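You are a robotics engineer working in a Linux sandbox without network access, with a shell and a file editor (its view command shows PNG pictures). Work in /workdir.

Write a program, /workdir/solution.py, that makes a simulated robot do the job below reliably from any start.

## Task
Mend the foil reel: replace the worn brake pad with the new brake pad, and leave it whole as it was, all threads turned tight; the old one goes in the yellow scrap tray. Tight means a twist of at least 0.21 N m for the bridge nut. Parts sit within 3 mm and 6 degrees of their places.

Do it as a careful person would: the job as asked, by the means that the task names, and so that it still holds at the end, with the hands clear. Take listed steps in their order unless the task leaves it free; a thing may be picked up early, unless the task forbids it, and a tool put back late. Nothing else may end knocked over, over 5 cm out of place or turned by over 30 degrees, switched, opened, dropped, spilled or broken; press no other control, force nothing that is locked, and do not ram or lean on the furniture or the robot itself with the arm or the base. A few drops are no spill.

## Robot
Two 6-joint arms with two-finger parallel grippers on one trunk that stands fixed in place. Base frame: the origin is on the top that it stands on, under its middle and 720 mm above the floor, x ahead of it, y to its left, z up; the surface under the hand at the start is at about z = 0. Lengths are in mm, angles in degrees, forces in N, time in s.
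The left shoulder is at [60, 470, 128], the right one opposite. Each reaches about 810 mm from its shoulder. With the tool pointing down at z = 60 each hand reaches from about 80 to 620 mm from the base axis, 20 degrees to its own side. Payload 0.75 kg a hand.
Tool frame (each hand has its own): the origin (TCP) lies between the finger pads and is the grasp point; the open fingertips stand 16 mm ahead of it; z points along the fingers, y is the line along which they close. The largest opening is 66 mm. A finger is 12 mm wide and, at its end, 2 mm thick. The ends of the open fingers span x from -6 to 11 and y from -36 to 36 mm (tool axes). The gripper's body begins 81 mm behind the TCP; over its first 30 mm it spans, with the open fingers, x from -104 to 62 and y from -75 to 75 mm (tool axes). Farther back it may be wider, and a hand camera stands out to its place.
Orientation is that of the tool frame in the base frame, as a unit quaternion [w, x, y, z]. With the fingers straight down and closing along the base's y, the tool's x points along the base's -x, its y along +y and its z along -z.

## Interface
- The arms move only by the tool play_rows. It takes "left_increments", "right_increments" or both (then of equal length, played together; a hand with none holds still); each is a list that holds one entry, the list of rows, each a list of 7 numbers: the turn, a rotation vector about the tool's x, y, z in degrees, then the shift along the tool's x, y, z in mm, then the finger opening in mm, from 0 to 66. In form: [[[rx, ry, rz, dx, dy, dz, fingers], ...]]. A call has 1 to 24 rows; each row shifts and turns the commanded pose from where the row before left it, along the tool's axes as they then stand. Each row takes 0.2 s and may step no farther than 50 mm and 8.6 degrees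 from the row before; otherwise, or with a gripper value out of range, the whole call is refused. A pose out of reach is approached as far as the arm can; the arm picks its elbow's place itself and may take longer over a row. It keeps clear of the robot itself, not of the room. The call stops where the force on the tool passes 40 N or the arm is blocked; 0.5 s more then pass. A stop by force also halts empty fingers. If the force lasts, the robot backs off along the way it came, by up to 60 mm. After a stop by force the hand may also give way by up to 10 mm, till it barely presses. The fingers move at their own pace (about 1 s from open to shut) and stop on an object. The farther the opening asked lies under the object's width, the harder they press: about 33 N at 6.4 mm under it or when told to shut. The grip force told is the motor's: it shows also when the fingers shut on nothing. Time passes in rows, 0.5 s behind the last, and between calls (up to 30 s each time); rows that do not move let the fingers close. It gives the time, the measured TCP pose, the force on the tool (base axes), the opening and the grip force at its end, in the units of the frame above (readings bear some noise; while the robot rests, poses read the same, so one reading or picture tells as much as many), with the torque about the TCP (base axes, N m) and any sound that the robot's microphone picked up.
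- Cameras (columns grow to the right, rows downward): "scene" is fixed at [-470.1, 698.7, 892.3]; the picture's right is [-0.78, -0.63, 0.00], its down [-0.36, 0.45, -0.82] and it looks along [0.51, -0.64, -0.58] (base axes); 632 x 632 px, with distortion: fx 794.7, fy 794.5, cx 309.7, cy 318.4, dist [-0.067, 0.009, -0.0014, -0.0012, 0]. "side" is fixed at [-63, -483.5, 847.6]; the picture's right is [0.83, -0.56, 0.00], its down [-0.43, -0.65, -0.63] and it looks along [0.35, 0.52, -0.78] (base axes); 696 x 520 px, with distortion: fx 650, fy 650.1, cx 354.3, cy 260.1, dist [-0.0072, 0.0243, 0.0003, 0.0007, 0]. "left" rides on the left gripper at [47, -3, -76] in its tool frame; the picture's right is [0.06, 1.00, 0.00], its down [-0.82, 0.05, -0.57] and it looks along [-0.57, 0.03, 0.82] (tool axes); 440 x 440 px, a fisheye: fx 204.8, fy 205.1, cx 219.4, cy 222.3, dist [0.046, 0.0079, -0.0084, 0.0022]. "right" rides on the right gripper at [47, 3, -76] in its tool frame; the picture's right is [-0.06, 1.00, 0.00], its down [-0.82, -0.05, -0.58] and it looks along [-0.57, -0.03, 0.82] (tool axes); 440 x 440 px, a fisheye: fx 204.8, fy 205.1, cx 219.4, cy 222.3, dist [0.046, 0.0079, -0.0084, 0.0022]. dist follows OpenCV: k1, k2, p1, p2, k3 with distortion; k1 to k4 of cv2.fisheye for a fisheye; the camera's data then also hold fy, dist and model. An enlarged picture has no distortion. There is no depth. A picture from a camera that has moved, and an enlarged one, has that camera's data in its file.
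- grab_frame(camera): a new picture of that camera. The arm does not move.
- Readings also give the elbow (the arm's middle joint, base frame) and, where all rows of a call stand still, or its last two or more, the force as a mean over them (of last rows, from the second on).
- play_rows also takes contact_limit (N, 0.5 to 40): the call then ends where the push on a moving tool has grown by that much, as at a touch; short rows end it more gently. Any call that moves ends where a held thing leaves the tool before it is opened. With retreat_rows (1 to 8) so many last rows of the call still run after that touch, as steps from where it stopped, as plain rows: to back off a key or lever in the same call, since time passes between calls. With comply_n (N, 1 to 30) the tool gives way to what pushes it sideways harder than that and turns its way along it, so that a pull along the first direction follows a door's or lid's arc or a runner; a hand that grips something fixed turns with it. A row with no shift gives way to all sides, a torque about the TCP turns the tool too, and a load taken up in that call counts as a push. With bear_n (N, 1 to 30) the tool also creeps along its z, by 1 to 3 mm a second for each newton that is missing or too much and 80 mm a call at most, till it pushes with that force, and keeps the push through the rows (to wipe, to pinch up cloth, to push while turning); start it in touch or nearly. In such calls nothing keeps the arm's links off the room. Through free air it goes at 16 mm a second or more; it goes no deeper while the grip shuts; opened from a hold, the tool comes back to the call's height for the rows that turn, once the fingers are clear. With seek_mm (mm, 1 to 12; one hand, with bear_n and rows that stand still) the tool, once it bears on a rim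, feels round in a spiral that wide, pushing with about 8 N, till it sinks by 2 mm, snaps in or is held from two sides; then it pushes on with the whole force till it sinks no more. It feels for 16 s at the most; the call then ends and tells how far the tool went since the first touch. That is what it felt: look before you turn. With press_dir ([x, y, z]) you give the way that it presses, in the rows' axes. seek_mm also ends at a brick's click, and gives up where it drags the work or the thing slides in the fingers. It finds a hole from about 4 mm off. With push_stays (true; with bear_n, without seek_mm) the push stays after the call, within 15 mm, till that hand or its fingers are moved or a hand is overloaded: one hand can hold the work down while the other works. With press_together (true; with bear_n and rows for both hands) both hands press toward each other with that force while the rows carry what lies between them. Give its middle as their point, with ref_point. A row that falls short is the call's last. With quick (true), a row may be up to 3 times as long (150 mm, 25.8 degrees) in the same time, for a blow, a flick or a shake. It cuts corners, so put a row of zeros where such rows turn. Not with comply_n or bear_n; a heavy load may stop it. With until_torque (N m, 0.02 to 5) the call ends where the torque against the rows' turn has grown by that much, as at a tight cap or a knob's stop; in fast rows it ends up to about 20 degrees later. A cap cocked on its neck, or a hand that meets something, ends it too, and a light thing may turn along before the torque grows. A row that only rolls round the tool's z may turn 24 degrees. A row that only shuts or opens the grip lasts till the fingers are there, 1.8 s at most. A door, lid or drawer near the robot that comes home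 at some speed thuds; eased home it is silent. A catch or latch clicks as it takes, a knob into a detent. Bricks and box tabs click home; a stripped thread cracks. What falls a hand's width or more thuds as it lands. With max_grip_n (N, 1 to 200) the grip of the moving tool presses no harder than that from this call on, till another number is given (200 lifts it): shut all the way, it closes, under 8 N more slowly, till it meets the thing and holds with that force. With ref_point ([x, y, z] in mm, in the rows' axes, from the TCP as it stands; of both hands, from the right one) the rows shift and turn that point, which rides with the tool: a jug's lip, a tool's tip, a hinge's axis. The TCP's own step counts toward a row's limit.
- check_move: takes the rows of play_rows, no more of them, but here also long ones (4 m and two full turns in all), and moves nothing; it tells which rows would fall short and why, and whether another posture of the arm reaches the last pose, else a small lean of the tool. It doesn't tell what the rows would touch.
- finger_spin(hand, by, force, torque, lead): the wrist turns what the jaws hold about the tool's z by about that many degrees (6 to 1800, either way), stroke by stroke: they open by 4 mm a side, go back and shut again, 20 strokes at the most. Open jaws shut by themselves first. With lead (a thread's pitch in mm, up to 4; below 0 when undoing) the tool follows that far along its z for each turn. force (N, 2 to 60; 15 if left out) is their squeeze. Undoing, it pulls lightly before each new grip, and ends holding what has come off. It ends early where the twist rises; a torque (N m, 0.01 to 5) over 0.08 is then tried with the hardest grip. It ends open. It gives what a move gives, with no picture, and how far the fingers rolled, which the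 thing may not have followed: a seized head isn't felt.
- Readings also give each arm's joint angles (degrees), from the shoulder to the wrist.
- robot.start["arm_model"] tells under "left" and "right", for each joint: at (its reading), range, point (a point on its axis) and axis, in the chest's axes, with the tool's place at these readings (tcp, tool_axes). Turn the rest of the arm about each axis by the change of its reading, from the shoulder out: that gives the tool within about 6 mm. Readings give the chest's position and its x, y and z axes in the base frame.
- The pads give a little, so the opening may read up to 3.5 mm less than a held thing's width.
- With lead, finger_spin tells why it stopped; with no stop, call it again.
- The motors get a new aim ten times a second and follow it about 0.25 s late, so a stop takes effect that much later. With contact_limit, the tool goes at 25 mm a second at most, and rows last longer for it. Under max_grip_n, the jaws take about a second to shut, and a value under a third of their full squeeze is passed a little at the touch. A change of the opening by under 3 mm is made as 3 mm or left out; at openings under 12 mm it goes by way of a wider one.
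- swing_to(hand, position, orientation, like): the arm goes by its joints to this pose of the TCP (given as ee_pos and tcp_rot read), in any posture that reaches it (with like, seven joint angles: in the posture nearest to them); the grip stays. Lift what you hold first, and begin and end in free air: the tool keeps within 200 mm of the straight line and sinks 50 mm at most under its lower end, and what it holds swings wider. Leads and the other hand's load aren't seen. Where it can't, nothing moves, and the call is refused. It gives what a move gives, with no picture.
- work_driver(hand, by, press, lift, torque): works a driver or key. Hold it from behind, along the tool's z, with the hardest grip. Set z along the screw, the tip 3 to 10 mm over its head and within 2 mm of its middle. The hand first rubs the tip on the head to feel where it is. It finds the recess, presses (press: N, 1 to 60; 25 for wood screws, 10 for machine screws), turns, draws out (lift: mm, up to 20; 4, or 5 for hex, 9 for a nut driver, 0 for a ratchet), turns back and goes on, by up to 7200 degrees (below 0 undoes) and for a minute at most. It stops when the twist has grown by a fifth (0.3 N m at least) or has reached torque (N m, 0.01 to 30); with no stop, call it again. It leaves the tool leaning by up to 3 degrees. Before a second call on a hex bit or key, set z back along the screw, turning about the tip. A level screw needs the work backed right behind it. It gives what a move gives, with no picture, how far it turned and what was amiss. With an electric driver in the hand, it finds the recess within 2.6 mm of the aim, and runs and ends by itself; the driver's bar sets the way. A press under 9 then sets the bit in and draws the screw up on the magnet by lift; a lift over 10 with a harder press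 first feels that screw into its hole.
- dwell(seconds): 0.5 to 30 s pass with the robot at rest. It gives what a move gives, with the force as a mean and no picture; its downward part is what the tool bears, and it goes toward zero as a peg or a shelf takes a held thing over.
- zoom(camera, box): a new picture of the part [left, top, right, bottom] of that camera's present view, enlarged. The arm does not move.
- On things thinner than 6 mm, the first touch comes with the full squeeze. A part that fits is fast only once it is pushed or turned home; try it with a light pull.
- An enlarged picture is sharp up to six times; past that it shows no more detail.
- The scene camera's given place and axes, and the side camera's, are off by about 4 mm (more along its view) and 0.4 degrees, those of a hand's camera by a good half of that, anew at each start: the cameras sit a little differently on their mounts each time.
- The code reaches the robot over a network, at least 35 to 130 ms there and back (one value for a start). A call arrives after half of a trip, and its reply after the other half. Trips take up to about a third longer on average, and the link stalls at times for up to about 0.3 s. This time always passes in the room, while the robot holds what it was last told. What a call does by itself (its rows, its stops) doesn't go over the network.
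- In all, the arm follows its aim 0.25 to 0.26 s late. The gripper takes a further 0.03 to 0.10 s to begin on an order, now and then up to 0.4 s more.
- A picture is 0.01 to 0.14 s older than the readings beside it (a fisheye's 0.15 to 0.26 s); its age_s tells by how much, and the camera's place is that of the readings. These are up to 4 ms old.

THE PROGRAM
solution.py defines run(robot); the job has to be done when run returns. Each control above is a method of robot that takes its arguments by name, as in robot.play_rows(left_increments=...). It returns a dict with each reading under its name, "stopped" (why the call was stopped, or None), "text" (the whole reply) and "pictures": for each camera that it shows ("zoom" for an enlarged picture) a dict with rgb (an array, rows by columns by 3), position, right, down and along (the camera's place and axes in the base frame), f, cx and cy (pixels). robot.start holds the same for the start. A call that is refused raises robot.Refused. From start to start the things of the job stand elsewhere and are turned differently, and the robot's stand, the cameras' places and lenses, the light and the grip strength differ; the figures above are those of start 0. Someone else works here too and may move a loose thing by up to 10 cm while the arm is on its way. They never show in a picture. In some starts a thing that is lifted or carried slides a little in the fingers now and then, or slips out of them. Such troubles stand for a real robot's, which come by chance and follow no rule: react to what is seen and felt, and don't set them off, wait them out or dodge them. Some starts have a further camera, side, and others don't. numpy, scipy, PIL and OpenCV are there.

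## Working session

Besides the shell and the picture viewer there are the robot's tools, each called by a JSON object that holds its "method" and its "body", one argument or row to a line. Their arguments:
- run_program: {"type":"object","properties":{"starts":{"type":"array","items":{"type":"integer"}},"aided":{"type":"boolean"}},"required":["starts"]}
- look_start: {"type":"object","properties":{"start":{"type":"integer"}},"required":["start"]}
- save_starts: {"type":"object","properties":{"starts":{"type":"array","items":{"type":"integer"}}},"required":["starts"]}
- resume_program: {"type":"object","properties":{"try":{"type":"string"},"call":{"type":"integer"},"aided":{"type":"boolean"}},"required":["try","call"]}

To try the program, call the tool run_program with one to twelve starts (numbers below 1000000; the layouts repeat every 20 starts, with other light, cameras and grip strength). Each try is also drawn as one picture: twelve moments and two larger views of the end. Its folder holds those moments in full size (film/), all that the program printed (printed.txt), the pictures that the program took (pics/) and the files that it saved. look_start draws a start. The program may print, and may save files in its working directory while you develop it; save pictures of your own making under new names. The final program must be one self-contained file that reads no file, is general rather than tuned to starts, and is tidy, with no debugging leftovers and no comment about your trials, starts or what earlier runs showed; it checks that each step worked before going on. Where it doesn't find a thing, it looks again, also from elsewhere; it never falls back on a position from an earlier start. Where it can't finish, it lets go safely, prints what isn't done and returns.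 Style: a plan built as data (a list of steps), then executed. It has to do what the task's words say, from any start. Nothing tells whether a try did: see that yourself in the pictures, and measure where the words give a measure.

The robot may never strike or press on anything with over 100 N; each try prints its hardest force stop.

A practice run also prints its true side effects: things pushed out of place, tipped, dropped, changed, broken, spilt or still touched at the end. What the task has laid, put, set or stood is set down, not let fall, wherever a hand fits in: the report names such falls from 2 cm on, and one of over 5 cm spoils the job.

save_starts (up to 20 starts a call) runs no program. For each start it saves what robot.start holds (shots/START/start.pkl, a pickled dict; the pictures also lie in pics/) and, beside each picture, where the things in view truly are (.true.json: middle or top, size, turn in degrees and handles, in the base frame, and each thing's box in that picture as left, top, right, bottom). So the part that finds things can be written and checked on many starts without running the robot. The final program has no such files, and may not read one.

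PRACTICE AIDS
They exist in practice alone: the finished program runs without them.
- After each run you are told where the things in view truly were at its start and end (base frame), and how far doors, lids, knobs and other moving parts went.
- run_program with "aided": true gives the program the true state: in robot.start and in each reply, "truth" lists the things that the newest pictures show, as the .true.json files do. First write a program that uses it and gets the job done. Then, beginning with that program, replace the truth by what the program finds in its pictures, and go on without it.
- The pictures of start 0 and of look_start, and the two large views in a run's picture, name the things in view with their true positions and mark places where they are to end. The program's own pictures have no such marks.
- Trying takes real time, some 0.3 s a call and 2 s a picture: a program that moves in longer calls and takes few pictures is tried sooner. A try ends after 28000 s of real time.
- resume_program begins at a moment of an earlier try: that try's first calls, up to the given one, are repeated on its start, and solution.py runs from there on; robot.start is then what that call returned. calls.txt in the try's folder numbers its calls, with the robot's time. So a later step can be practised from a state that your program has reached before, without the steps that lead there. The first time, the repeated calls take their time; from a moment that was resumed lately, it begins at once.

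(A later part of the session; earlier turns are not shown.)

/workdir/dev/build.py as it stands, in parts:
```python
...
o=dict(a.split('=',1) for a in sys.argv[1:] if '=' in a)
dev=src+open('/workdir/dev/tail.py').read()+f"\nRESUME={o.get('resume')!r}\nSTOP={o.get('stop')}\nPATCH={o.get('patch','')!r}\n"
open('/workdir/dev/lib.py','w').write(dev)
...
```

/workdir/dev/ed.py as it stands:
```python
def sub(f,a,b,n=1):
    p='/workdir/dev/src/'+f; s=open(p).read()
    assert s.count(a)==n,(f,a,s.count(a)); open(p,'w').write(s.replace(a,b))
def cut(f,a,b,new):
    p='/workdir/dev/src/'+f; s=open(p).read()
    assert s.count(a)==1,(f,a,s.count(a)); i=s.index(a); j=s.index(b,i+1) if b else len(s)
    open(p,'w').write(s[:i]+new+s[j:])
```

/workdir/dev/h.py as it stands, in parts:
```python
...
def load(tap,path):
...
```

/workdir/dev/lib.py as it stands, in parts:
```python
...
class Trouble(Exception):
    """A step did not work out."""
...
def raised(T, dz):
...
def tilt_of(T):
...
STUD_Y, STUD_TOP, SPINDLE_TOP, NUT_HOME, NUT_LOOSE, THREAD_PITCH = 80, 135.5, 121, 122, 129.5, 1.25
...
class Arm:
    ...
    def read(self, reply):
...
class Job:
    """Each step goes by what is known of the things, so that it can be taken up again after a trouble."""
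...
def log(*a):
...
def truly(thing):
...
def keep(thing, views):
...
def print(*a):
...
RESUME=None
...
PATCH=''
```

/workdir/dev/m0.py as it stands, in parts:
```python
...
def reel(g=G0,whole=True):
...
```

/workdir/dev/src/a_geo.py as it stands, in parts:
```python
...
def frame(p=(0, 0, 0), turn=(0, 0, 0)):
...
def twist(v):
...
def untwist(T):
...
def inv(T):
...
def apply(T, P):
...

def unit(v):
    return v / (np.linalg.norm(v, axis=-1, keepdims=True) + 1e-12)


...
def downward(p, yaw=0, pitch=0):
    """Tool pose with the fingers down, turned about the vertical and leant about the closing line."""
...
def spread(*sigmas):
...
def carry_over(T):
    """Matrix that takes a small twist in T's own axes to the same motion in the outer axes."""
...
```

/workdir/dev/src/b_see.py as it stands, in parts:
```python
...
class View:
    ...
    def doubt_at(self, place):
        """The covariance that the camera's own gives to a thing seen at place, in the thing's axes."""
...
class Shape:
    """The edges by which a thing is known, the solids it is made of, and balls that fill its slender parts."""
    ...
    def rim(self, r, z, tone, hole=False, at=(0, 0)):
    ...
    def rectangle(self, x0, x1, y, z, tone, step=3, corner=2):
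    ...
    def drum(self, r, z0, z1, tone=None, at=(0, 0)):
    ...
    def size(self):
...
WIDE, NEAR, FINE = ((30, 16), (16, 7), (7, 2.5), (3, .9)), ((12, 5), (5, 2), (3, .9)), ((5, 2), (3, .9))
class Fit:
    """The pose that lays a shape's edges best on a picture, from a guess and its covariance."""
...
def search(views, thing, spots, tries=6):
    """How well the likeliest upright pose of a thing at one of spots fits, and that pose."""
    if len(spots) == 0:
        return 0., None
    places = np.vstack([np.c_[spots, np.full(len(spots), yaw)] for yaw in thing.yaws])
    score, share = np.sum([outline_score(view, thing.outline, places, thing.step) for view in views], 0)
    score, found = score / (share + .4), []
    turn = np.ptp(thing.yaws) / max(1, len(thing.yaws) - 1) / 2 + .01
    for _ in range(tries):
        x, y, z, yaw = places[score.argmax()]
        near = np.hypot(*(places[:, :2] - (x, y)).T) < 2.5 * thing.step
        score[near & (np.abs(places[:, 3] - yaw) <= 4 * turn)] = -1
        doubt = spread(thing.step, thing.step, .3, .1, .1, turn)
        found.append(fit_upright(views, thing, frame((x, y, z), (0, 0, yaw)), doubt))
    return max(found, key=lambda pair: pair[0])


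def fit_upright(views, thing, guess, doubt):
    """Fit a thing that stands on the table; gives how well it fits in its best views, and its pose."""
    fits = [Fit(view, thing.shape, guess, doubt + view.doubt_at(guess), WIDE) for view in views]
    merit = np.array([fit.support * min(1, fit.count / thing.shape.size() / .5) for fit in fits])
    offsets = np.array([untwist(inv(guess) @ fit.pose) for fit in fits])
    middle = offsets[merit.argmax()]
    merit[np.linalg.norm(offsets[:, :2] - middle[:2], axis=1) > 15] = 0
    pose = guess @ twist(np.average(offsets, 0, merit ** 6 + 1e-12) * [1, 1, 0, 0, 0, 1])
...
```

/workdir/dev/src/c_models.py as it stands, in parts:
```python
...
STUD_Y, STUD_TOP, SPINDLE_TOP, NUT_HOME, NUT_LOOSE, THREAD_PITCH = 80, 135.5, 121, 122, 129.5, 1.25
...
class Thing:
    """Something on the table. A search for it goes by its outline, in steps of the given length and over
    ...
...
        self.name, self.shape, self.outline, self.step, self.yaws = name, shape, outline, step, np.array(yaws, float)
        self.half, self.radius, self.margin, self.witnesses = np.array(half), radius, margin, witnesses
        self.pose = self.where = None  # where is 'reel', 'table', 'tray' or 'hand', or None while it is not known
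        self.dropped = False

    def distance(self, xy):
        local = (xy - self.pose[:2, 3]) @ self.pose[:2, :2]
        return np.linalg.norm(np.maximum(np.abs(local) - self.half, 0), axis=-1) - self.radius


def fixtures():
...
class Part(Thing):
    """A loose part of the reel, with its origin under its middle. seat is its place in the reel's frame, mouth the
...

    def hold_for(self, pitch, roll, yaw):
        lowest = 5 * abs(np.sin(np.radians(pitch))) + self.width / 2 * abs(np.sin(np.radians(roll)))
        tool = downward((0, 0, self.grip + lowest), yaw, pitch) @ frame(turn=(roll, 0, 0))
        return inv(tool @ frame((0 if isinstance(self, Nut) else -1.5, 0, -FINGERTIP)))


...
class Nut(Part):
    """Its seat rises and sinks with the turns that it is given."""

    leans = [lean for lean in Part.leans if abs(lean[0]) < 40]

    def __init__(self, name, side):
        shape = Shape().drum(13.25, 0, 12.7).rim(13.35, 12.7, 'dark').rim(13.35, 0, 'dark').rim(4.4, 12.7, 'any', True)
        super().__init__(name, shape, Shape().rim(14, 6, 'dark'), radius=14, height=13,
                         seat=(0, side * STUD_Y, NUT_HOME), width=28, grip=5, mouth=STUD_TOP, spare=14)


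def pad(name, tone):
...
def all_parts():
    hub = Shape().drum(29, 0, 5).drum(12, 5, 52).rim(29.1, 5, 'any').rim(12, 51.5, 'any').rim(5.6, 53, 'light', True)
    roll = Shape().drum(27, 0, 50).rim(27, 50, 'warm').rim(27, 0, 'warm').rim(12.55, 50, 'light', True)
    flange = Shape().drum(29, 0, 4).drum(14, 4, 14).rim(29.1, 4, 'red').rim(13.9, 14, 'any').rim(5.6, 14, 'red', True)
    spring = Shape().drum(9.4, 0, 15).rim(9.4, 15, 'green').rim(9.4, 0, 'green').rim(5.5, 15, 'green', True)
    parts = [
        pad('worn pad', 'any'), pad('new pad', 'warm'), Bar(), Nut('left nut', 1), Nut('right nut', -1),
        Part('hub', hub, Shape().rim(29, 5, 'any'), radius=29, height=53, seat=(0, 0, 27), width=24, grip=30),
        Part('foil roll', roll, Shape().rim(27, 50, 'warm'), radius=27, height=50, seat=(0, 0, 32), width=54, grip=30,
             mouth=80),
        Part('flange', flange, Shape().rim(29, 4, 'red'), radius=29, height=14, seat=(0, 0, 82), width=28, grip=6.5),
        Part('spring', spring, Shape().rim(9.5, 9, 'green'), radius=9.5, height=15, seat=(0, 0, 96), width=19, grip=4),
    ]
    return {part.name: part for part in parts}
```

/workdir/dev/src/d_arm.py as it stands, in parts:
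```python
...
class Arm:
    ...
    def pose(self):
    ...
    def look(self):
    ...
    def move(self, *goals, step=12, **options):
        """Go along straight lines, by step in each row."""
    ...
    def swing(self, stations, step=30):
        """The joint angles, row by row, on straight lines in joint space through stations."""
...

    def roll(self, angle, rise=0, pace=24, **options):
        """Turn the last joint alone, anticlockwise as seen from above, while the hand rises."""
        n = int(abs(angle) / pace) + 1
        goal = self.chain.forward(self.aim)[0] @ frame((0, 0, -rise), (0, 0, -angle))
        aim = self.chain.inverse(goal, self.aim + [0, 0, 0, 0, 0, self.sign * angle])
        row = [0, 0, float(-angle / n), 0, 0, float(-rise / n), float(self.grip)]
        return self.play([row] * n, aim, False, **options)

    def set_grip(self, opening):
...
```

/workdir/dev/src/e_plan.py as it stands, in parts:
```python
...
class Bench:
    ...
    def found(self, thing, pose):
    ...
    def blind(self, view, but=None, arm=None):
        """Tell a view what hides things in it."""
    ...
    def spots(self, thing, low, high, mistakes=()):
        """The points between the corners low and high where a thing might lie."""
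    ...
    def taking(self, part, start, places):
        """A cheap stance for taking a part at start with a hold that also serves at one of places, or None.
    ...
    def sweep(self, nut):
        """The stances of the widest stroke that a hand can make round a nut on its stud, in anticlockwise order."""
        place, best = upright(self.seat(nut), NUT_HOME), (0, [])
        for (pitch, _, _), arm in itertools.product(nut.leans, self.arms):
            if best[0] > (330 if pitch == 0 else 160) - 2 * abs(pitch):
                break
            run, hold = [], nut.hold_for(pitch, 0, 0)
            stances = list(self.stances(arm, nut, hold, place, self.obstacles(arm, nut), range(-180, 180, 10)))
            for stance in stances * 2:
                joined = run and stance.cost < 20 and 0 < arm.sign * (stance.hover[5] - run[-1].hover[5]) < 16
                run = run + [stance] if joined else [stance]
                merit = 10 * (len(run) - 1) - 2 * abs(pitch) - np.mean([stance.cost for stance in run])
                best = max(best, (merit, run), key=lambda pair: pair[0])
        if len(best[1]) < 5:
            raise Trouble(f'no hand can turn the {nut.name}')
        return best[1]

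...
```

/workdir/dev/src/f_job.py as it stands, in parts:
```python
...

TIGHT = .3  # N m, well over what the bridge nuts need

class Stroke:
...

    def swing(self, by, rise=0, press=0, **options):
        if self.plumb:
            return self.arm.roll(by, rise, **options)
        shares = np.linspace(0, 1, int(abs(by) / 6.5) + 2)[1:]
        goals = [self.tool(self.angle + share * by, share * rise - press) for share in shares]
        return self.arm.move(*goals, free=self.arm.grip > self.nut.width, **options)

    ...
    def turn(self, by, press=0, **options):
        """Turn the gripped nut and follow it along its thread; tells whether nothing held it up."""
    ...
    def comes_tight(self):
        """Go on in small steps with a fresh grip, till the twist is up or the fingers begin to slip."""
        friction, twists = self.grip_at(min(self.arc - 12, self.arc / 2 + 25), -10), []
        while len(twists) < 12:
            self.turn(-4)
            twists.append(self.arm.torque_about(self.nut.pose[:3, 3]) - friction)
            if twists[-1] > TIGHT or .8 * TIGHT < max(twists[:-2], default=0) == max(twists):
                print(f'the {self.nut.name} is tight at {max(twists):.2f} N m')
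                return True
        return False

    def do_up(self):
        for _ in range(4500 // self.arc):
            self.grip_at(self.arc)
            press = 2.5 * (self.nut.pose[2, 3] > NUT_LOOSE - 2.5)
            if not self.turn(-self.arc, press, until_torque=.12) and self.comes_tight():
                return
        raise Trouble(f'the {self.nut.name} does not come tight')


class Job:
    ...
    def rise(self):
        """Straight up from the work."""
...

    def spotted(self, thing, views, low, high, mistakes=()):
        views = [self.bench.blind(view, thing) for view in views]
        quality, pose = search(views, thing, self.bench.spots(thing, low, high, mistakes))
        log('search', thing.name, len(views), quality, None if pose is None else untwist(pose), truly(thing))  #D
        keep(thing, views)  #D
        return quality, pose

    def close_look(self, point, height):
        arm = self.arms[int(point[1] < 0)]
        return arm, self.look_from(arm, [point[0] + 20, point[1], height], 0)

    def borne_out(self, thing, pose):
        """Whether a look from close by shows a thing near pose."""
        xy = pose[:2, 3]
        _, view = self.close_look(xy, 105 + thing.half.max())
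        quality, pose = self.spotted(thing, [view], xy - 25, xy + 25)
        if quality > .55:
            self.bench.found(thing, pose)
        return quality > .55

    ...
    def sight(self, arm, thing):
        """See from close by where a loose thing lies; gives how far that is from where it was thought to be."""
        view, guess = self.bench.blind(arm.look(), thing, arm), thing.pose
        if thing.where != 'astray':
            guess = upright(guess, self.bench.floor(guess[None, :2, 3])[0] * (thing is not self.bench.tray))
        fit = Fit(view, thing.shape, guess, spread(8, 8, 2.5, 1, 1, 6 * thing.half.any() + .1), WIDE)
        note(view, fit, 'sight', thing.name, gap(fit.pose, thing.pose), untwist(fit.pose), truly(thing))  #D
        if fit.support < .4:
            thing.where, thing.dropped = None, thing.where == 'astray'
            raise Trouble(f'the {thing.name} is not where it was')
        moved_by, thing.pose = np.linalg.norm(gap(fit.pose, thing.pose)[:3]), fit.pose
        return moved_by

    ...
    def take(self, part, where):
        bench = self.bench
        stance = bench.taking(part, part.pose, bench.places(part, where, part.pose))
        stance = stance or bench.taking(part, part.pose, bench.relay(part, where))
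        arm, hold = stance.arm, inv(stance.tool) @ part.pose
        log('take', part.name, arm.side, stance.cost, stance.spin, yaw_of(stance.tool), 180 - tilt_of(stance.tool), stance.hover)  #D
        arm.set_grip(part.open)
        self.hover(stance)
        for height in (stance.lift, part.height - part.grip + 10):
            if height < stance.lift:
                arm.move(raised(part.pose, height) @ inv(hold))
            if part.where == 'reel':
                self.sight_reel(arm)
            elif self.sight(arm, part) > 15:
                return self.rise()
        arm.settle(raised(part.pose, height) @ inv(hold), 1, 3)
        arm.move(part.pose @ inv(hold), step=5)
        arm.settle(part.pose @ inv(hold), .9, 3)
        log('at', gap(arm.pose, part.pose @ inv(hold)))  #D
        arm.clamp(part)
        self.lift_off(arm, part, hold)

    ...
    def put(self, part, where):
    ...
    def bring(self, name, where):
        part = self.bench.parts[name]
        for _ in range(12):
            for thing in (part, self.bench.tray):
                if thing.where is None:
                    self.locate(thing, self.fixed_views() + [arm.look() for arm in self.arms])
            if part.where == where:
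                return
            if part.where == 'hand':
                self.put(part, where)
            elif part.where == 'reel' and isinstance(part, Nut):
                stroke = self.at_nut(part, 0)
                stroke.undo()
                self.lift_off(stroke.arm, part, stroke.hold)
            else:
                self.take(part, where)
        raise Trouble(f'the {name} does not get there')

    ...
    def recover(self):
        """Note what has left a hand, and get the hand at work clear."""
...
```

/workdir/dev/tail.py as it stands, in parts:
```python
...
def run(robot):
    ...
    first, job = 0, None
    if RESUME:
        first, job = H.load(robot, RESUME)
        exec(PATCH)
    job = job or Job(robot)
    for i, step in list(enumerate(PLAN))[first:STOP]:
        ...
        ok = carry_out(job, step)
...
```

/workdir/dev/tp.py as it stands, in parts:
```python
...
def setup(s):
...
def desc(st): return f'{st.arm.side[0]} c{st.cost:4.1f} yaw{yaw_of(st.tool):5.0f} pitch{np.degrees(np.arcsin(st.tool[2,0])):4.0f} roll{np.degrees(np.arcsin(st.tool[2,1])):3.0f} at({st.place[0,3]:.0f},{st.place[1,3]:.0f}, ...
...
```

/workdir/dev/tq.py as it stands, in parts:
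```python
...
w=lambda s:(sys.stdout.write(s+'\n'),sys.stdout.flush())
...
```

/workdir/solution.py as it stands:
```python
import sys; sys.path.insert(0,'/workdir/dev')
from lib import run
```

View /workdir/runs/024_start123/film.png

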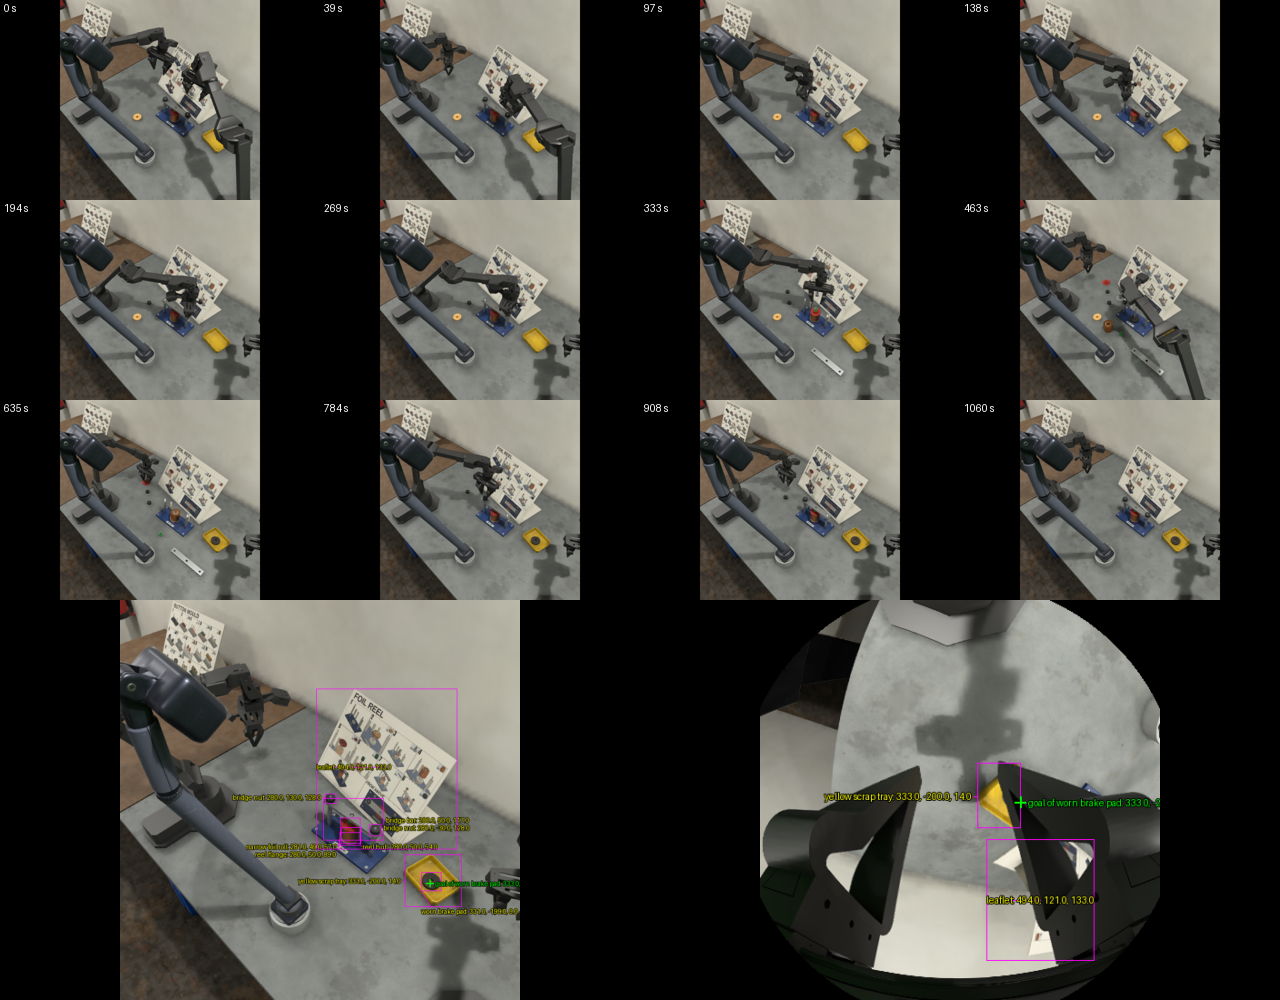

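```bash
cd /workdir; grep -h -A6 "turn -[0-9]* False" runs/02[34]_start*/log.txt | grep -E "turn|PRINT" | sed -E 's/ T\[.*//' | awk '/False/{printf "\n%s\n    ", $0; next} /turn/{printf "%s ", $(NF-3); next} {printf "%s", $0}' | cut -c1-200; echo; grep -A14 "^== 555 " runs/024_start123/tap.txt | grep -v right_ | cut -c1-250
```

```text
#543 turn -330 False -210.57 122.41 [0.5 0.7 1.3 -0.0 0.2 0.0] 26.20 -0.44 [0.6, 0.5, 0.6]
    0.31 0.21 0.31 0.46 #553 PRINT the left nut is tight at 0.38 N m
#628 turn -330 False -232.50 122.34 [-10.7 2.2 -0.7 -0.3 1.5 -0.0] 22.40 -0.03 [-6.9, -3.1, 2.2]
    0.59 #636 PRINT the right nut is tight at 0.44 N m
#755 turn -110 False -102.65 122.42 [-0.6 0.6 0.3 0.3 0.3 0.0] 26.90 -0.41 [4.3, -7.8, 4.5]
    0.53 #763 PRINT the left nut is tight at 0.41 N m#766 PRINT tighten left nut: the left nut is not down on the bar
#775 turn -110 False -3.45 122.22 [-0.2 0.3 -0.4 0.0 -0.2 0.0] 26.20 -0.43 [1.9, -5.3, 3.3]
    0.47 0.60 #784 PRINT the left nut is tight at 0.42 N m
#901 turn -130 False -105.21 122.43 [0.1 -0.9 0.0 -0.6 -0.2 0.0] 26.20 -0.35 [-1.5, -1.9, 0.6]
    0.29 0.41 0.46 0.56 #912 PRINT the right nut is tight at 0.40 N m
#534 turn -320 False -282.02 122.37 [6.5 -2.4 0.9 -1.5 -1.1 0.0] 24.80 -0.42 [2.8, 0.5, 0.1]
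    0.36 0.35 0.25 #544 PRINT the left nut is tight at 0.30 N m
#620 turn -320 False -294.36 122.33 [-3.2 7.8 -0.2 1.2 -0.1 0.0] 23.80 -0.09 [-0.3, 7.3, 0.4]
    0.28 0.36 0.38 0.49 #631 PRINT the right nut is tight at 0.39 N m
#738 turn -320 False -296.01 122.32 [7.0 -3.0 1.2 -1.2 -1.2 0.0] 24.30 -0.35 [4.6, -0.8, -4.9]
    0.38 0.50 #747 PRINT the left nut is tight at 0.41 N m
#826 turn -330 False -222.10 122.38 [-1.3 -0.0 1.2 -0.0 0.3 0.0] 26.30 -0.25 [-2.0, -1.4, -0.3]
    0.35 0.43 #832 PRINT the right nut is tight at 0.31 N m
#549 turn -330 False -206.55 122.42 [0.5 -0.7 0.7 -0.6 0.0 0.0] 26.50 -0.25 [1.4, -1.3, 0.4]
    0.32 0.49 #555 PRINT the left nut is tight at 0.42 N m
#626 turn -330 False -215.37 122.39 [-6.7 -0.8 1.7 -0.1 0.6 -0.0] 24.40 -0.10 [-0.7, 0.8, 6.0]
    0.26 0.08 0.36 0.62 #637 PRINT the right nut is tight at 0.51 N m
#628 turn -320 False -5.84 122.22 [-0.1 -0.1 0.4 0.0 -0.1 0.0] 26.20 -0.43 [0.4, 1.5, -0.1]
    0.51 #633 PRINT the left nut is tight at 0.44 N m
#711 turn -320 False -295.62 122.32 [-3.1 5.2 0.4 1.4 0.2 0.0] 25.50 -0.08 [-0.7, 2.3, 0.1]
    0.30 0.22 0.40 #721 PRINT the right nut is tight at 0.33 N m
#760 turn -130 False -100.02 122.44 [-0.5 0.3 0.8 -0.1 0.7 -0.0] 26.60 -0.28 [2.7, -2.8, 4.4]
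    0.23 0.33 0.34 0.44 #771 PRINT the left nut is tight at 0.34 N m
#785 turn -130 False -1.67 122.00 [-0.2 0.6 0.1 -0.0 0.1 0.0] 26.20 -0.24 [1.2, -2.4, 2.8]
    0.39 0.28 0.15 #795 PRINT the left nut is tight at 0.26 N m
#918 turn -130 False -128.84 122.34 [0.4 -2.5 -0.2 0.6 -0.4 0.0] 26.20 -0.30 [-0.8, 0.4, -0.8]
    0.49 #925 PRINT the right nut is tight at 0.31 N m#928 PRINT tighten right nut: the right nut is not down on the bar
#739 turn -110 False -103.08 122.41 [0.1 -0.5 -1.0 0.3 -0.3 -0.0] 26.20 -0.29 [1.2, -1.3, 1.9]
    0.36 0.44 #748 PRINT the left nut is tight at 0.33 N m
#758 turn -110 False -2.02 122.08 [-0.0 -0.4 -0.0 -0.1 0.2 0.0] 26.80 -0.29 [1.9, -3.6, 3.5]
    0.54 #766 PRINT the left nut is tight at 0.44 N m
#882 turn -130 False -124.14 122.37 [-1.1 -0.0 0.2 -0.2 0.5 0.0] 26.20 -0.28 [-1.0, -1.3, -1.4]
    0.45 0.57 #891 PRINT the right nut is tight at 0.41 N m
#904 turn -130 False -12.70 122.76 [-1.2 0.3 -2.3 0.0 -0.0 -0.0] 26.20 -0.42 [-3.2, -4.5, -2.7]
    0.45 0.55 #912 PRINT the right nut is tight at 0.39 N m
#601 turn -320 False -273.91 122.00 [0.1 -0.1 0.1 0.0 -0.4 -0.0] 26.20 -0.23 [-0.2, -1.4, 0.0]
    0.39 0.48 #607 PRINT the left nut is tight at 0.35 N m
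#730 turn -150 False -65.40 122.00 [0.9 0.4 0.5 0.2 -0.6 -0.0] 26.20 -0.19 [-1.4, -1.5, -0.5]
    0.23 0.19 0.25 0.26 0.28 
#565 turn -310 False -31.60 122.53 [-4.9 -7.7 -1.7 -1.1 0.1 -0.0] 23.50 -0.20 [0.2, -3.8, -4.4]
    0.33 0.20 0.13 0.33 0.46 
#666 turn -330 False -202.81 122.00 [-9.0 -4.0 1.5 -1.5 1.3 -0.0] 22.90 -0.10 [-3.4, -3.7, 5.3]
    0.60 #674 PRINT the right nut is tight at 0.51 N m
#552 turn -320 False -288.44 122.00 [6.4 -1.6 -0.8 -0.7 -0.8 0.0] 25.10 -0.44 [3.8, -2.3, -0.2]
    0.56 #560 PRINT the left nut is tight at 0.45 N m
#643 turn -320 False -256.71 122.00 [-0.7 -0.1 -0.4 -0.2 0.2 -0.0] 26.10 -0.15 [0.0, 0.8, 0.5]
    0.23 0.21 0.24 0.37 #652 PRINT the right nut is tight at 0.31 N m
#538 turn -330 False -242.06 122.00 [4.2 4.6 1.1 0.6 -0.4 -0.0] 25.00 -0.39 [0.6, 3.7, -0.5]
    0.32 0.30 0.53 #548 PRINT the left nut is tight at 0.49 N m
#640 turn -330 False -221.51 122.00 [-1.2 0.7 0.7 -0.0 0.1 -0.0] 27.20 -0.39 [-0.7, -1.6, -0.8]
    0.18 0.38 0.49 #647 PRINT the right nut is tight at 0.40 N m
#523 turn -320 False -284.61 122.00 [8.2 -1.9 -1.5 -0.6 -1.1 0.0] 24.10 -0.18 [4.0, -2.6, 0.1]
    0.51 #531 PRINT the left nut is tight at 0.43 N m
#615 turn -290 False -145.36 122.00 [-0.2 0.2 -1.8 0.2 0.0 0.0] 26.00 -0.29 [2.5, -4.1, 2.5]
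    0.38 #620 PRINT the right nut is tight at 0.32 N m
#539 turn -330 False -203.63 122.00 [0.2 -0.9 -1.4 -0.4 0.0 -0.0] 26.20 -0.34 [2.3, -0.2, 2.1]
    0.31 0.47 #545 PRINT the left nut is tight at 0.38 N m
#641 turn -330 False -213.06 122.00 [-8.2 -2.4 0.7 -0.9 0.9 -0.0] 24.10 -0.05 [-4.2, -5.9, 5.3]
    0.28 0.16 0.42 #651 PRINT the right nut is tight at 0.32 N m

== 555 play_rows {'left_increments': 14, 'until_torque': 0.12} stopped=stopped in row 12 (left hand): the held thing left the tool; the commanded pose is now the measured one
time_s: 866.6
left_ee_pos: [291.9, 135.1, 144.3]
left_tcp_rot: [0.008, 0.996, 0.089, 0.013]
left_force: [-0.6, -0.4, -1.3]
left_ft_torque: [0.05, -0.03, -0.05]
left_opening: 18.9
left_gripper_force: 0.4
left_joint angles: [55.7, 9.9, 0.0, 93.5, -0.9, 75.1, -113.9]
left_elbow: [122.0, 379.1, 412.9]
```

```bash
cd /workdir; python - <<'E'
import sys; sys.path.insert(0,'/workdir/dev')
from ed import *
F='f_job.py'
sub(F,'''    def swing(self, by, rise=0, press=0, **options):
        if self.plumb:
            return self.arm.roll(by, rise, **options)
''','''    def swing(self, by, rise=0, press=0, pace=24, **options):
        if self.plumb:
            return self.arm.roll(by, rise, pace, **options)
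''')
sub('d_arm.py',"def roll(self, angle, rise=0, pace=24, **options):","def roll(self, angle, rise, pace, **options):")
sub(F,'''            press = 2.5 * (self.nut.pose[2, 3] > NUT_LOOSE - 2.5)
            if not self.turn(-self.arc, press, until_torque=.12) and self.comes_tight():
''','''            height = self.nut.pose[2, 3]
            press = 2.5 if height > NUT_LOOSE - 2.5 else 0
            pace = 7 if height < NUT_HOME + .5 + self.arc * THREAD_PITCH / 360 else 24
            if not self.turn(-self.arc, press, pace=pace, until_torque=.12) and self.comes_tight():
''')
sub(F,"TIGHT = .3  # N m, well over what the bridge nuts need","TIGHT, TIGHT_ENOUGH = .35, .26  # N m: what is aimed at, and what will do if the fingers slip before")
sub(F,".8 * TIGHT < max(twists[:-2], default=0)","TIGHT_ENOUGH < max(twists[:-2], default=0)")
E
cat > dev/drop.py <<'E'
def experiment(job):
    b=job.bench
    for rnd,h in enumerate((35,60,50)):
        for name in ('spring','left nut','hub','foil roll','flange','right nut','bridge bar'):
            p=b.parts[name]
            if p.where!='table' or (name in('flange','bridge bar') and rnd!=1): continue
            try:
                job.take(p,'reel')
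                arm=next(a for a in job.arms if a.load is p)
                arm.move(raised(arm.pose,h-(arm.pose@p.hold)[2,3]))
                arm.set_grip(p.width+4); arm.load=None; p.where='table'
                arm.set_grip(p.open); job.rise(); arm.look()
                print('dropped',name,h,round(180-tilt_of(arm.pose)),p.pose[:2,3].round(),truly(p))
                job.sight(arm,p)
            except Trouble as e:
                print(name,e); job.recover()
experiment(job)
E
grep "^09" runs/024_start125/checkpoints.txt; python dev/build.py resume=/workdir/runs/024_start125/ck_09.pkl stop=9 "patch=exec(open('/workdir/dev/drop.py').read(),dict(globals(),job=job))"
```

```text
09 call 283
```

{"method": "resume_program", "body": {
  "try": "024_start125",
  "call": 283,
  "aided": true
}}

```text
start 125: the program ran to its end; ended at 845 s after 301 calls; force stops 0; side effects: none; picture: runs/025_start125/film.png
truly, at the start (base frame, mm): new brake pad middle [173.0, 129.0, 5.0], turned 156.0 degrees; reel hub middle [280.0, 50.0, 54.0], turned -90.0 degrees; narrow foil roll middle [280.0, 50.0, 57.0], turned -90.0 degrees; reel flange middle [280.0, 50.0, 89.0], turned -90.0 degrees; bridge bar middle [280.0, 50.0, 117.0], turned -90.0 degrees; bridge nut middle [280.0, 130.0, 129.0], turned -90.0 degrees; bridge nut middle [280.0, -30.0, 129.0], turned -90.0 degrees; yellow scrap tray top [147.0, -102.0, 4.0], turned -92.0 degrees; leaflet middle [459.0, 51.0, 133.0], turned -80.0 degrees; yellow scrap tray middle [147.0, -102.0, 14.0], turned -92.0 degrees
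truly, at the end (base frame, mm): new brake pad middle [173.0, 129.0, 5.0], turned 156.0 degrees; reel hub middle [392.0, -319.0, 27.0], turned -95.0 degrees; narrow foil roll middle [154.0, 44.0, 25.0], turned -82.0 degrees; reel flange middle [269.0, -267.0, 7.0], turned -96.0 degrees; brake spring middle [119.0, 307.0, 8.0], turned 117.0 degrees; bridge bar middle [358.0, 360.0, 5.0], turned 180.0 degrees; bridge nut middle [243.0, 259.0, 7.0], turned -45.0 degrees; bridge nut middle [286.0, -149.0, 7.0], turned -165.0 degrees; worn brake pad middle [146.0, -100.0, 9.0], turned 66.0 degrees; yellow scrap tray top [146.0, -102.0, 4.0], turned -92.0 degrees; yellow scrap tray middle [146.0, -102.0, 14.0], turned -92.0 degrees; leaflet middle [459.0, 51.0, 133.0], turned -80.0 degrees
dropped spring 35 1 [139. 240.] T[([119.0, 307.0, 8.0], 117.0, 180)]
spring the spring is not where it was
dropped left nut 35 1 [239. 260.] T[([236.0, 260.0, 7.0], -46.0, 0), ([298.0, -140.0, 7.0], -166.0, 0)]
dropped hub 35 14 [ 403. -300.] T[([400.0, -301.0, 27.0], -95.0, 0)]
dropped foil roll 35 8 [159.  40.] T[([156.0, 40.0, 25.0], -81.0, 0)]
dropped right nut 35 2 [ 301. -138.] T[([236.0, 260.0, 7.0], -46.0, 0), ([294.0, -145.0, 7.0], -166.0, 0)]
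dropped left nut 60 1 [237. 260.] T[([236.0, 262.0, 7.0], -46.0, 0), ([294.0, -145.0, 7.0], -166.0, 0)]
dropped hub 60 13 [ 406. -299.] T[([397.0, -302.0, 27.0], -95.0, 0)]
dropped foil roll 60 9 [158.  40.] T[([156.0, 39.0, 25.0], -81.0, 0)]
dropped flange 60 7 [ 280. -262.] T[([269.0, -267.0, 7.0], -96.0, 0)]
dropped right nut 60 1 [ 297. -143.] T[([236.0, 262.0, 7.0], -46.0, 0), ([294.0, -147.0, 7.0], -165.0, 0)]
dropped bridge bar 60 0 [359. 361.] T[([358.0, 360.0, 5.0], 180.0, 0)]
dropped left nut 50 1 [236. 262.] T[([243.0, 259.0, 7.0], -45.0, 0), ([294.0, -147.0, 7.0], -165.0, 0)]
dropped hub 50 13 [ 404. -301.] T[([392.0, -319.0, 27.0], -95.0, 0)]
dropped foil roll 50 8 [158.  38.] T[([154.0, 44.0, 25.0], -82.0, 0)]
dropped right nut 50 1 [ 296. -145.] T[([243.0, 259.0, 7.0], -45.0, 0), ([286.0, -149.0, 7.0], -165.0, 0)]
stopped as asked cpu 12
```

```bash
cd /workdir; grep -n "outline\|\.yaws\|\.step\|witnesses" dev/src/*.py | cut -c1-190; ls runs/025_start125/fits | head -12; python - <<'E'
import cv2,glob,numpy as np
fs=sorted(glob.glob('/workdir/runs/025_start125/fits/*.jpg'))
sel=[fs[1],fs[2],fs[5],fs[6]]
cv2.imwrite('/workdir/pics/t1.png',np.hstack([cv2.imread(f)[250:750,200:680] for f in sel]))
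E
```

```text
dev/src/b_see.py:132:        """All edge points, with the outlines that the round walls show toward eye."""
dev/src/b_see.py:133:        outline = Shape()
dev/src/b_see.py:140:                    outline.line(r * n + [*at, z0], r * n + [*at, z1], -n, tone)
dev/src/b_see.py:141:        return np.vstack(self.marks + outline.marks)
dev/src/b_see.py:210:def outline_score(view, outline, places, step):
dev/src/b_see.py:211:    """For each place (x, y, z, yaw), how plainly the outline shows there, and how much of it is in view."""
dev/src/b_see.py:212:    E = np.vstack(outline.marks)
dev/src/b_see.py:237:    places = np.vstack([np.c_[spots, np.full(len(spots), yaw)] for yaw in thing.yaws])
dev/src/b_see.py:238:    score, share = np.sum([outline_score(view, thing.outline, places, thing.step) for view in views], 0)
dev/src/b_see.py:240:    turn = np.ptp(thing.yaws) / max(1, len(thing.yaws) - 1) / 2 + .01
dev/src/b_see.py:243:        near = np.hypot(*(places[:, :2] - (x, y)).T) < 2.5 * thing.step
dev/src/b_see.py:245:        doubt = spread(thing.step, thing.step, .3, .1, .1, turn)
dev/src/b_see.py:258:    return np.sort(merit)[-thing.witnesses:].mean(), pose
dev/src/c_models.py:96:    """Something on the table. A search for it goes by its outline, in steps of the given length and over
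dev/src/c_models.py:97:    the given yaws, and counts so many views as witnesses. Its footprint is a rectangle (half) grown by radius."""
dev/src/c_models.py:99:    def __init__(self, name, shape, outline, step, yaws=(0,), half=(0, 0), radius=0, margin=4, witnesses=2):
dev/src/c_models.py:100:        self.name, self.shape, self.outline, self.step, self.yaws = name, shape, outline, step, np.array(yaws, float)
dev/src/c_models.py:101:        self.half, self.radius, self.margin, self.witnesses = np.array(half), radius, margin, witnesses
dev/src/c_models.py:112:                 witnesses=1)
dev/src/c_models.py:124:    def __init__(self, name, shape, outline, radius, height, seat, width, grip, mouth=SPINDLE_TOP, spare=16):
dev/src/c_models.py:125:        super().__init__(name, shape, outline, max(3, radius / 5), radius=radius)
dev/src/c_models.py:142:        outline = Shape().rectangle(-15, 15, 95, 10, 'any', 4)
dev/src/c_models.py:146:        super().__init__('bridge bar', shape, outline, radius=15, height=10,
dev/src/c_models.py:148:        self.half, self.step, self.yaws = np.array([0, 80]), 7, np.arange(-90., 90, 6)
dev/src/e_plan.py:111:        xy = np.stack(np.meshgrid(*[np.arange(a, b + 1, thing.step) for a, b in zip(low, high)]), -1).reshape(-1, 2)
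0287_sight.jpg
0287_sight.pkl
0289_sight.jpg
0289_sight.pkl
0297_load.jpg
0297_load.pkl
0303_sight.jpg
0303_sight.pkl
0307_sight.jpg
0307_sight.pkl
0309_sight.jpg
0309_sight.pkl
```

View /workdir/pics/t1.png

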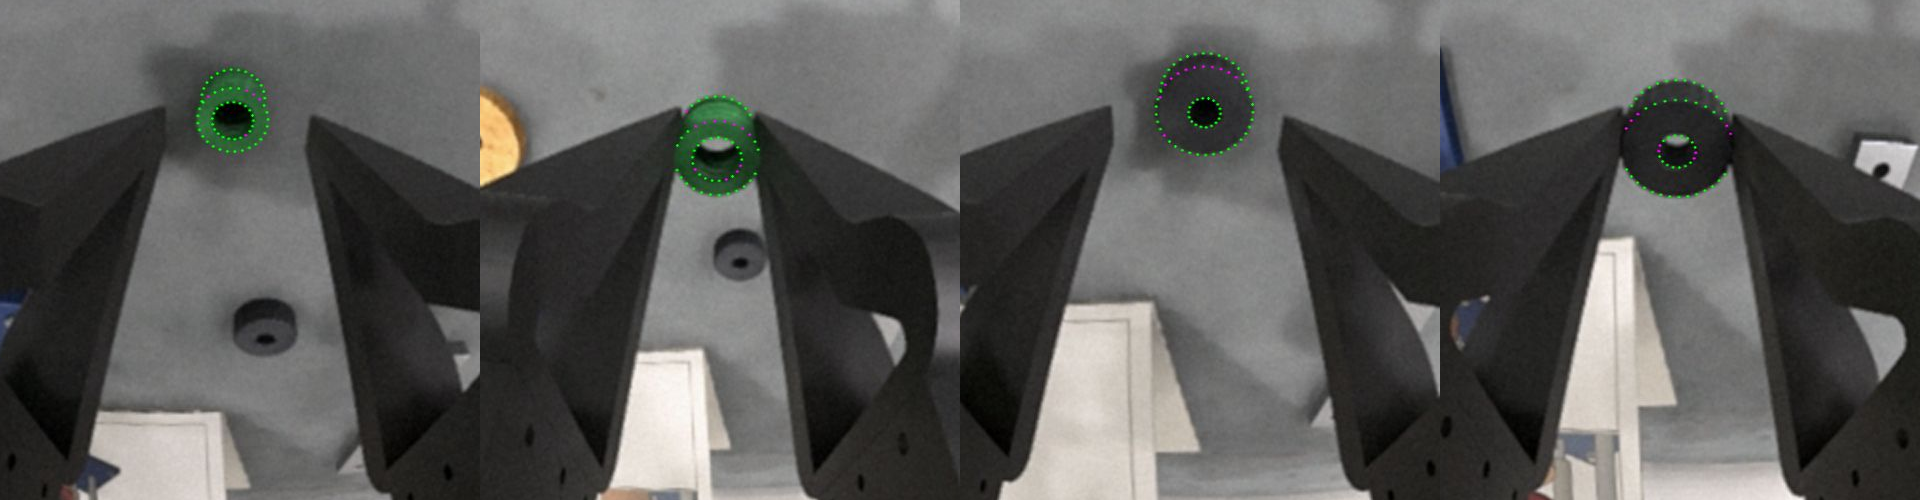

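```bash
cd /workdir; python - <<'E'
import sys; sys.path.insert(0,'/workdir/dev')
from ed import *
sub('b_see.py','"""How well the likeliest upright pose of a thing at one of spots fits, and that pose."""','"""How well the likeliest pose of a thing at one of spots fits, and that pose."""')
sub('b_see.py',"found.append(fit_upright(views,","found.append(fit_lying(views,")
cut('b_see.py',"def fit_upright(",None,'''def fit_lying(views, thing, place, doubt):
    """Fit a thing that lies near a place on the floor; gives how well it fits in its best views, and its pose."""
    guess, A = place @ thing.lie, carry_over(inv(thing.lie))
    fits = [Fit(view, thing.shape, guess, A @ doubt @ A.T + view.doubt_at(guess), WIDE) for view in views]
    merit = np.array([fit.support * min(1, fit.count / thing.shape.size() / thing.showing) for fit in fits])
    offsets = np.array([untwist(inv(place) @ fit.pose @ inv(thing.lie)) for fit in fits])
    middle = offsets[merit.argmax()]
    merit[np.linalg.norm(offsets[:, :2] - middle[:2], axis=1) > 15] = 0
    place = place @ twist(np.average(offsets, 0, merit ** 6 + 1e-12) * [1, 1, 0, 0, 0, 1])
    return np.sort(merit)[-thing.witnesses:].mean(), place @ thing.lie
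'''.replace('thing.showing','.5'))
sub('c_models.py',"        self.dropped = False\n","""        self.dropped = False
        self.lie, self.on_side = np.eye(4), None  # its pose over the floor; the thing that it looks like when toppled

    @property
    def toppled(self):
        return tilt_of(self.pose) > 60
""")
sub('c_models.py','''    def hold_for(self, pitch, roll, yaw):
        lowest = 5 * abs(np.sin(np.radians(pitch))) + self.width / 2 * abs(np.sin(np.radians(roll)))
        tool = downward((0, 0, self.grip + lowest), yaw, pitch) @ frame(turn=(roll, 0, 0))
''','''    def may_topple(self, tone):
        r, h = self.width / 2 - .5, self.height
        shape = Shape().drum(r - .1, 0, h, tone).rim(r, 0, tone).rim(r, h, tone)
        self.on_side = Thing(self.name, shape, Shape().rectangle(-h / 2, h / 2, r, r, tone, 2), 3, range(0, 180, 15))
        self.on_side.lie = frame((-h / 2, 0, r), (0, 90, 0))
        return self

    def hold_for(self, pitch, roll, yaw):
        lowest = 5 * abs(np.sin(np.radians(pitch))) + self.width / 2 * abs(np.sin(np.radians(roll)))
        past_axis = -3 * np.sign(pitch) * self.toppled
        tool = downward((past_axis, 0, self.grip + lowest), yaw, pitch) @ frame(turn=(roll, 0, 0))
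''')
sub('c_models.py','''    leans = [lean for lean in Part.leans if abs(lean[0]) < 40]

''','')
sub('c_models.py',"mouth=STUD_TOP, spare=14)\n","mouth=STUD_TOP, spare=14)\n        self.may_topple('dark')\n")
sub('c_models.py',"""radius=9.5, height=15, seat=(0, 0, 96), width=19, grip=4),
""","""radius=9.5, height=15, seat=(0, 0, 96), width=19,
             grip=4).may_topple('green'),
""")
sub('e_plan.py',"            if best[0] > (330 if","            if abs(pitch) > 40 or best[0] > (330 if")
F='f_job.py'
cut(F,"    def spotted(self","    def close_look",'''    def spotted(self, thing, views, low, high, mistakes=(), form=None):
        views = [self.bench.blind(view, thing) for view in views]
        quality, pose = search(views, form or thing, self.bench.spots(thing, low, high, mistakes))
        log('search', thing.name, len(views), form is not None, quality, None if pose is None else untwist(pose), truly(thing))  #D
        keep(thing, views)  #D
        return quality, pose

''')
sub(F,'''        quality, pose = self.spotted(thing, [view], xy - 25, xy + 25)
''','''        forms = [thing, thing.on_side] if thing.on_side else [thing]
        quality, pose = max((self.spotted(thing, [view], xy - 25, xy + 25, form=form) for form in forms), key=first)
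''')
sub(F,'''        fit = Fit(view, thing.shape, guess, spread(8, 8, 2.5, 1, 1, 6 * thing.half.any() + .1), WIDE)
''','''        form, A = thing.on_side if thing.toppled else thing, np.kron(np.eye(2), guess[:3, :3].T)
        fit = Fit(view, form.shape, guess, A @ spread(8, 8, 2.5, 1, 1, 6 if len(form.yaws) > 1 else .1) @ A.T, WIDE)
''')
sub(F,'''        stance = bench.taking(part, part.pose, bench.places(part, where, part.pose))
''','''        places = bench.places(part, where, part.pose)
        stance = bench.taking(part, part.pose, places)
        if part.toppled and not stance:
            part.pose = part.pose @ frame((0, 0, part.height), (0, 180, 0))  # its two ends are alike
            stance = bench.taking(part, part.pose, places)
''')
sub(F,'''            if part.where == 'hand':
                self.put(part, where)
''','''            goal = 'table' if part.toppled else where
            if part.where == 'hand':
                self.put(part, goal)
''')
sub(F,"                self.take(part, where)\n","                self.take(part, goal)\n")
sub('a_geo.py',"def unit(v):","def first(items):\n    return items[0]\n\n\ndef unit(v):")
sub('b_see.py',"key=lambda pair: pair[0]","key=first")
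sub('e_plan.py',"key=lambda pair: pair[0]","key=first")
E
python dev/build.py lib; cat > dev/tr.py <<'E'
# planner test: toppled parts at random spots
from tq import *
def test(s,N=8):
    job=setup(s); rng=np.random.default_rng(s); job.robot=None
    for a in job.arms: a.robot=None
    for k in range(N):
        j=copy.deepcopy(job); b=j.bench; p=b.parts[('spring','left nut')[k%2]]
        for n in ('left nut','right nut','bridge bar')[:3 if k%2==0 else 0]: b.parts[n].where=None
        while 1:
            xy=b.reel.pose[:2,3]+rng.uniform(-170,170,2)
            if min([t.distance(xy) for t in (b.leaflet,b.tray,b.parts['new pad'])]+[np.linalg.norm(xy)-55,xy[0]-40,b.reel.distance(xy)])>15: break
        p.dropped=True; b.found(p,frame((*xy,0),(0,0,rng.uniform(0,180)))@p.on_side.lie); t=time.time()
        places=b.places(p,'table',p.pose); out=f'{s} {p.name} {xy.round()} reel {b.reel.distance(xy):.0f} {p.where}'
        for end in range(2):
            st=b.taking(p,p.pose,places)
            if st:
                hold=inv(st.tool)@p.pose; tip=apply(st.tool,[0,0,16])
                out+=f' | {desc(st)} tipz {tip[2]:.1f} own pitch {180-tilt_of(inv(hold)):.0f}'
            else: out+=' | none'
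            p.pose=p.pose@frame((0,0,p.height),(0,180,0))
        w(out+f' {time.time()-t:.0f}s')
if __name__=='__main__':
    for s in map(int,sys.argv[1:]): test(s)
E
(timeout 500 python dev/tr.py 0 2 > /tmp/a.txt 2>&1) & (timeout 500 python dev/tr.py 6 12 > /tmp/b.txt 2>&1); wait; cat /tmp/a.txt /tmp/b.txt
```

```text
0 spring [295.  98.] reel 40 astray | l c17.0 yaw  -33 pitch -58 roll -0 at(301,94,-33) tipz 7.3 own pitch 32 | none 0s
0 left nut [111.  72.] reel 120 astray | l c12.9 yaw -174 pitch -58 roll -0 at(104,71,-174) tipz 10.5 own pitch 32 | none 0s
0 spring [ 358. -160.] reel 28 astray | none | none 1s
0 left nut [ 254. -210.] reel 52 astray | none | none 1s
0 spring [156.  25.] reel 74 astray | l c19.6 yaw   95 pitch  44 roll 10 at(157,18,95) tipz 5.0 own pitch 45 | r c20.0 yaw   95 pitch -52 roll  0 at(155,33,95) tipz 7.2 own pitch 38 1s
0 left nut [ 322. -191.] reel 33 astray | none | r c20.8 yaw  150 pitch -44 roll-10 at(316,-188,150) tipz 10.5 own pitch 45 0s
0 spring [ 378. -139.] reel 48 astray | none | none 1s
0 left nut [161. -67.] reel 69 astray | none | none 0s
2 spring [ 237. -139.] reel 65 astray | r c27.9 yaw  108 pitch  35 roll 20 at(239,-146,108) tipz 5.3 own pitch 52 | r c25.5 yaw  -72 pitch  37 roll 10 at(235,-132,-72) tipz 5.1 own pitch 52 2s
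2 left nut [ 208. -106.] reel 28 astray | none | none 0s
2 spring [263.  94.] reel 83 astray | none | none 0s
2 left nut [274. -10.] reel 94 astray | l c33.3 yaw  125 pitch  38 roll  0 at(278,-15,125) tipz 10.5 own pitch 52 | none 1s
2 spring [191. 119.] reel 15 astray | l c27.7 yaw  116 pitch  42 roll 20 at(194,112,116) tipz 5.2 own pitch 45 | none 1s
2 left nut [162. 123.] reel 15 astray | l c19.1 yaw -101 pitch -52 roll -0 at(161,117,-101) tipz 10.5 own pitch 38 | none 0s
2 spring [263.  39.] reel 83 astray | none | none 0s
2 left nut [115. 135.] reel 27 astray | none | none 0s
6 spring [ 291. -128.] reel 23 astray | none | none 0s
6 left nut [ 349. -167.] reel 91 astray | r c19.5 yaw   -4 pitch -44 roll 10 at(356,-167,-4) tipz 10.5 own pitch 45 | none 0s
6 spring [ 76. -99.] reel 104 astray | none | r c25.8 yaw  -27 pitch  37 roll-10 at(70,-96,-27) tipz 5.1 own pitch 52 3s
6 left nut [ 102. -107.] reel 78 astray | none | r c25.5 yaw  -90 pitch  37 roll-10 at(102,-100,-90) tipz 10.5 own pitch 52 1s
6 spring [ 96. 125.] reel 85 astray | l c15.2 yaw -155 pitch -58 roll -0 at(90,121,-155) tipz 7.3 own pitch 32 | none 0s
6 left nut [154. 134.] reel 37 astray | l c15.0 yaw -115 pitch -58 roll -0 at(151,128,-115) tipz 10.5 own pitch 32 | none 1s
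6 spring [166. 130.] reel 26 astray | none | none 1s
6 left nut [141.  94.] reel 39 astray | l c18.6 yaw -101 pitch -58 roll -0 at(140,87,-101) tipz 10.5 own pitch 32 | none 1s
12 spring [295. 202.] reel 56 astray | l c14.6 yaw -146 pitch -58 roll -0 at(289,198,-146) tipz 7.3 own pitch 32 | l c16.6 yaw -146 pitch  45 roll  0 at(301,206,-146) tipz 4.9 own pitch 45 1s
12 left nut [271.  -1.] reel 59 astray | none | r c18.7 yaw   41 pitch -51 roll 10 at(276,3,41) tipz 10.5 own pitch 38 1s
12 spring [438. -81.] reel 24 astray | none | none 1s
12 left nut [ 502. -119.] reel 94 astray | none | r c17.1 yaw   97 pitch -58 roll  0 at(501,-113,97) tipz 10.5 own pitch 32 1s
12 spring [246. -32.] reel 84 astray | l c14.1 yaw -105 pitch -58 roll -0 at(244,-40,-105) tipz 7.3 own pitch 32 | r c18.2 yaw -105 pitch  44 roll-10 at(248,-25,-105) tipz 5.0 own pitch 45 1s
12 left nut [525. -32.] reel 95 astray | none | r c27.6 yaw -146 pitch  38 roll-30 at(531,-28,-146) tipz 10.9 own pitch 45 1s
12 spring [438. 202.] reel 45 astray | l c15.5 yaw  -14 pitch -58 roll -0 at(445,200,-14) tipz 7.3 own pitch 32 | none 0s
12 left nut [509. -98.] reel 89 astray | r c24.4 yaw  169 pitch  42 roll-20 at(516,-99,169) tipz 10.7 own pitch 45 | none 0s
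```

```bash
cd /workdir; cat >> dev/tail.py <<'E'

FAULTS = {}
_lift_off = Job.lift_off
def lift_off(self, arm, part, hold):
    if FAULTS.get(part.name) and (part.where == 'reel' or FAULTS[part.name][0] < 0):
        h = abs(FAULTS[part.name].pop(0))
        arm.load, part.where, part.hold, part.dropped = part, 'hand', hold, False
        arm.move(raised(arm.pose, h), step=8, free=False)
        arm.set_grip(part.width + 3); arm.set_grip(max(part.width - 9, 12.5)); arm.look()
        print('TEST drop', part.name, h, truly(part))
        raise Trouble('test drop')
    _lift_off(self, arm, part, hold)
Job.lift_off = lift_off
E
python - <<'E'
p='/workdir/dev/tail.py'; s=open(p).read()
s=s.replace("""        first, job = H.load(robot, RESUME)
        exec(PATCH)
""","""        first, job = H.load(robot, RESUME)
    exec(PATCH)
""")
open(p,'w').write(s)
E
python dev/build.py stop=7 "patch=FAULTS.update({'left nut':[30],'right nut':[45],'bridge bar':[40],'spring':[45],'flange':[55]})"
```

```text
(no output)
```

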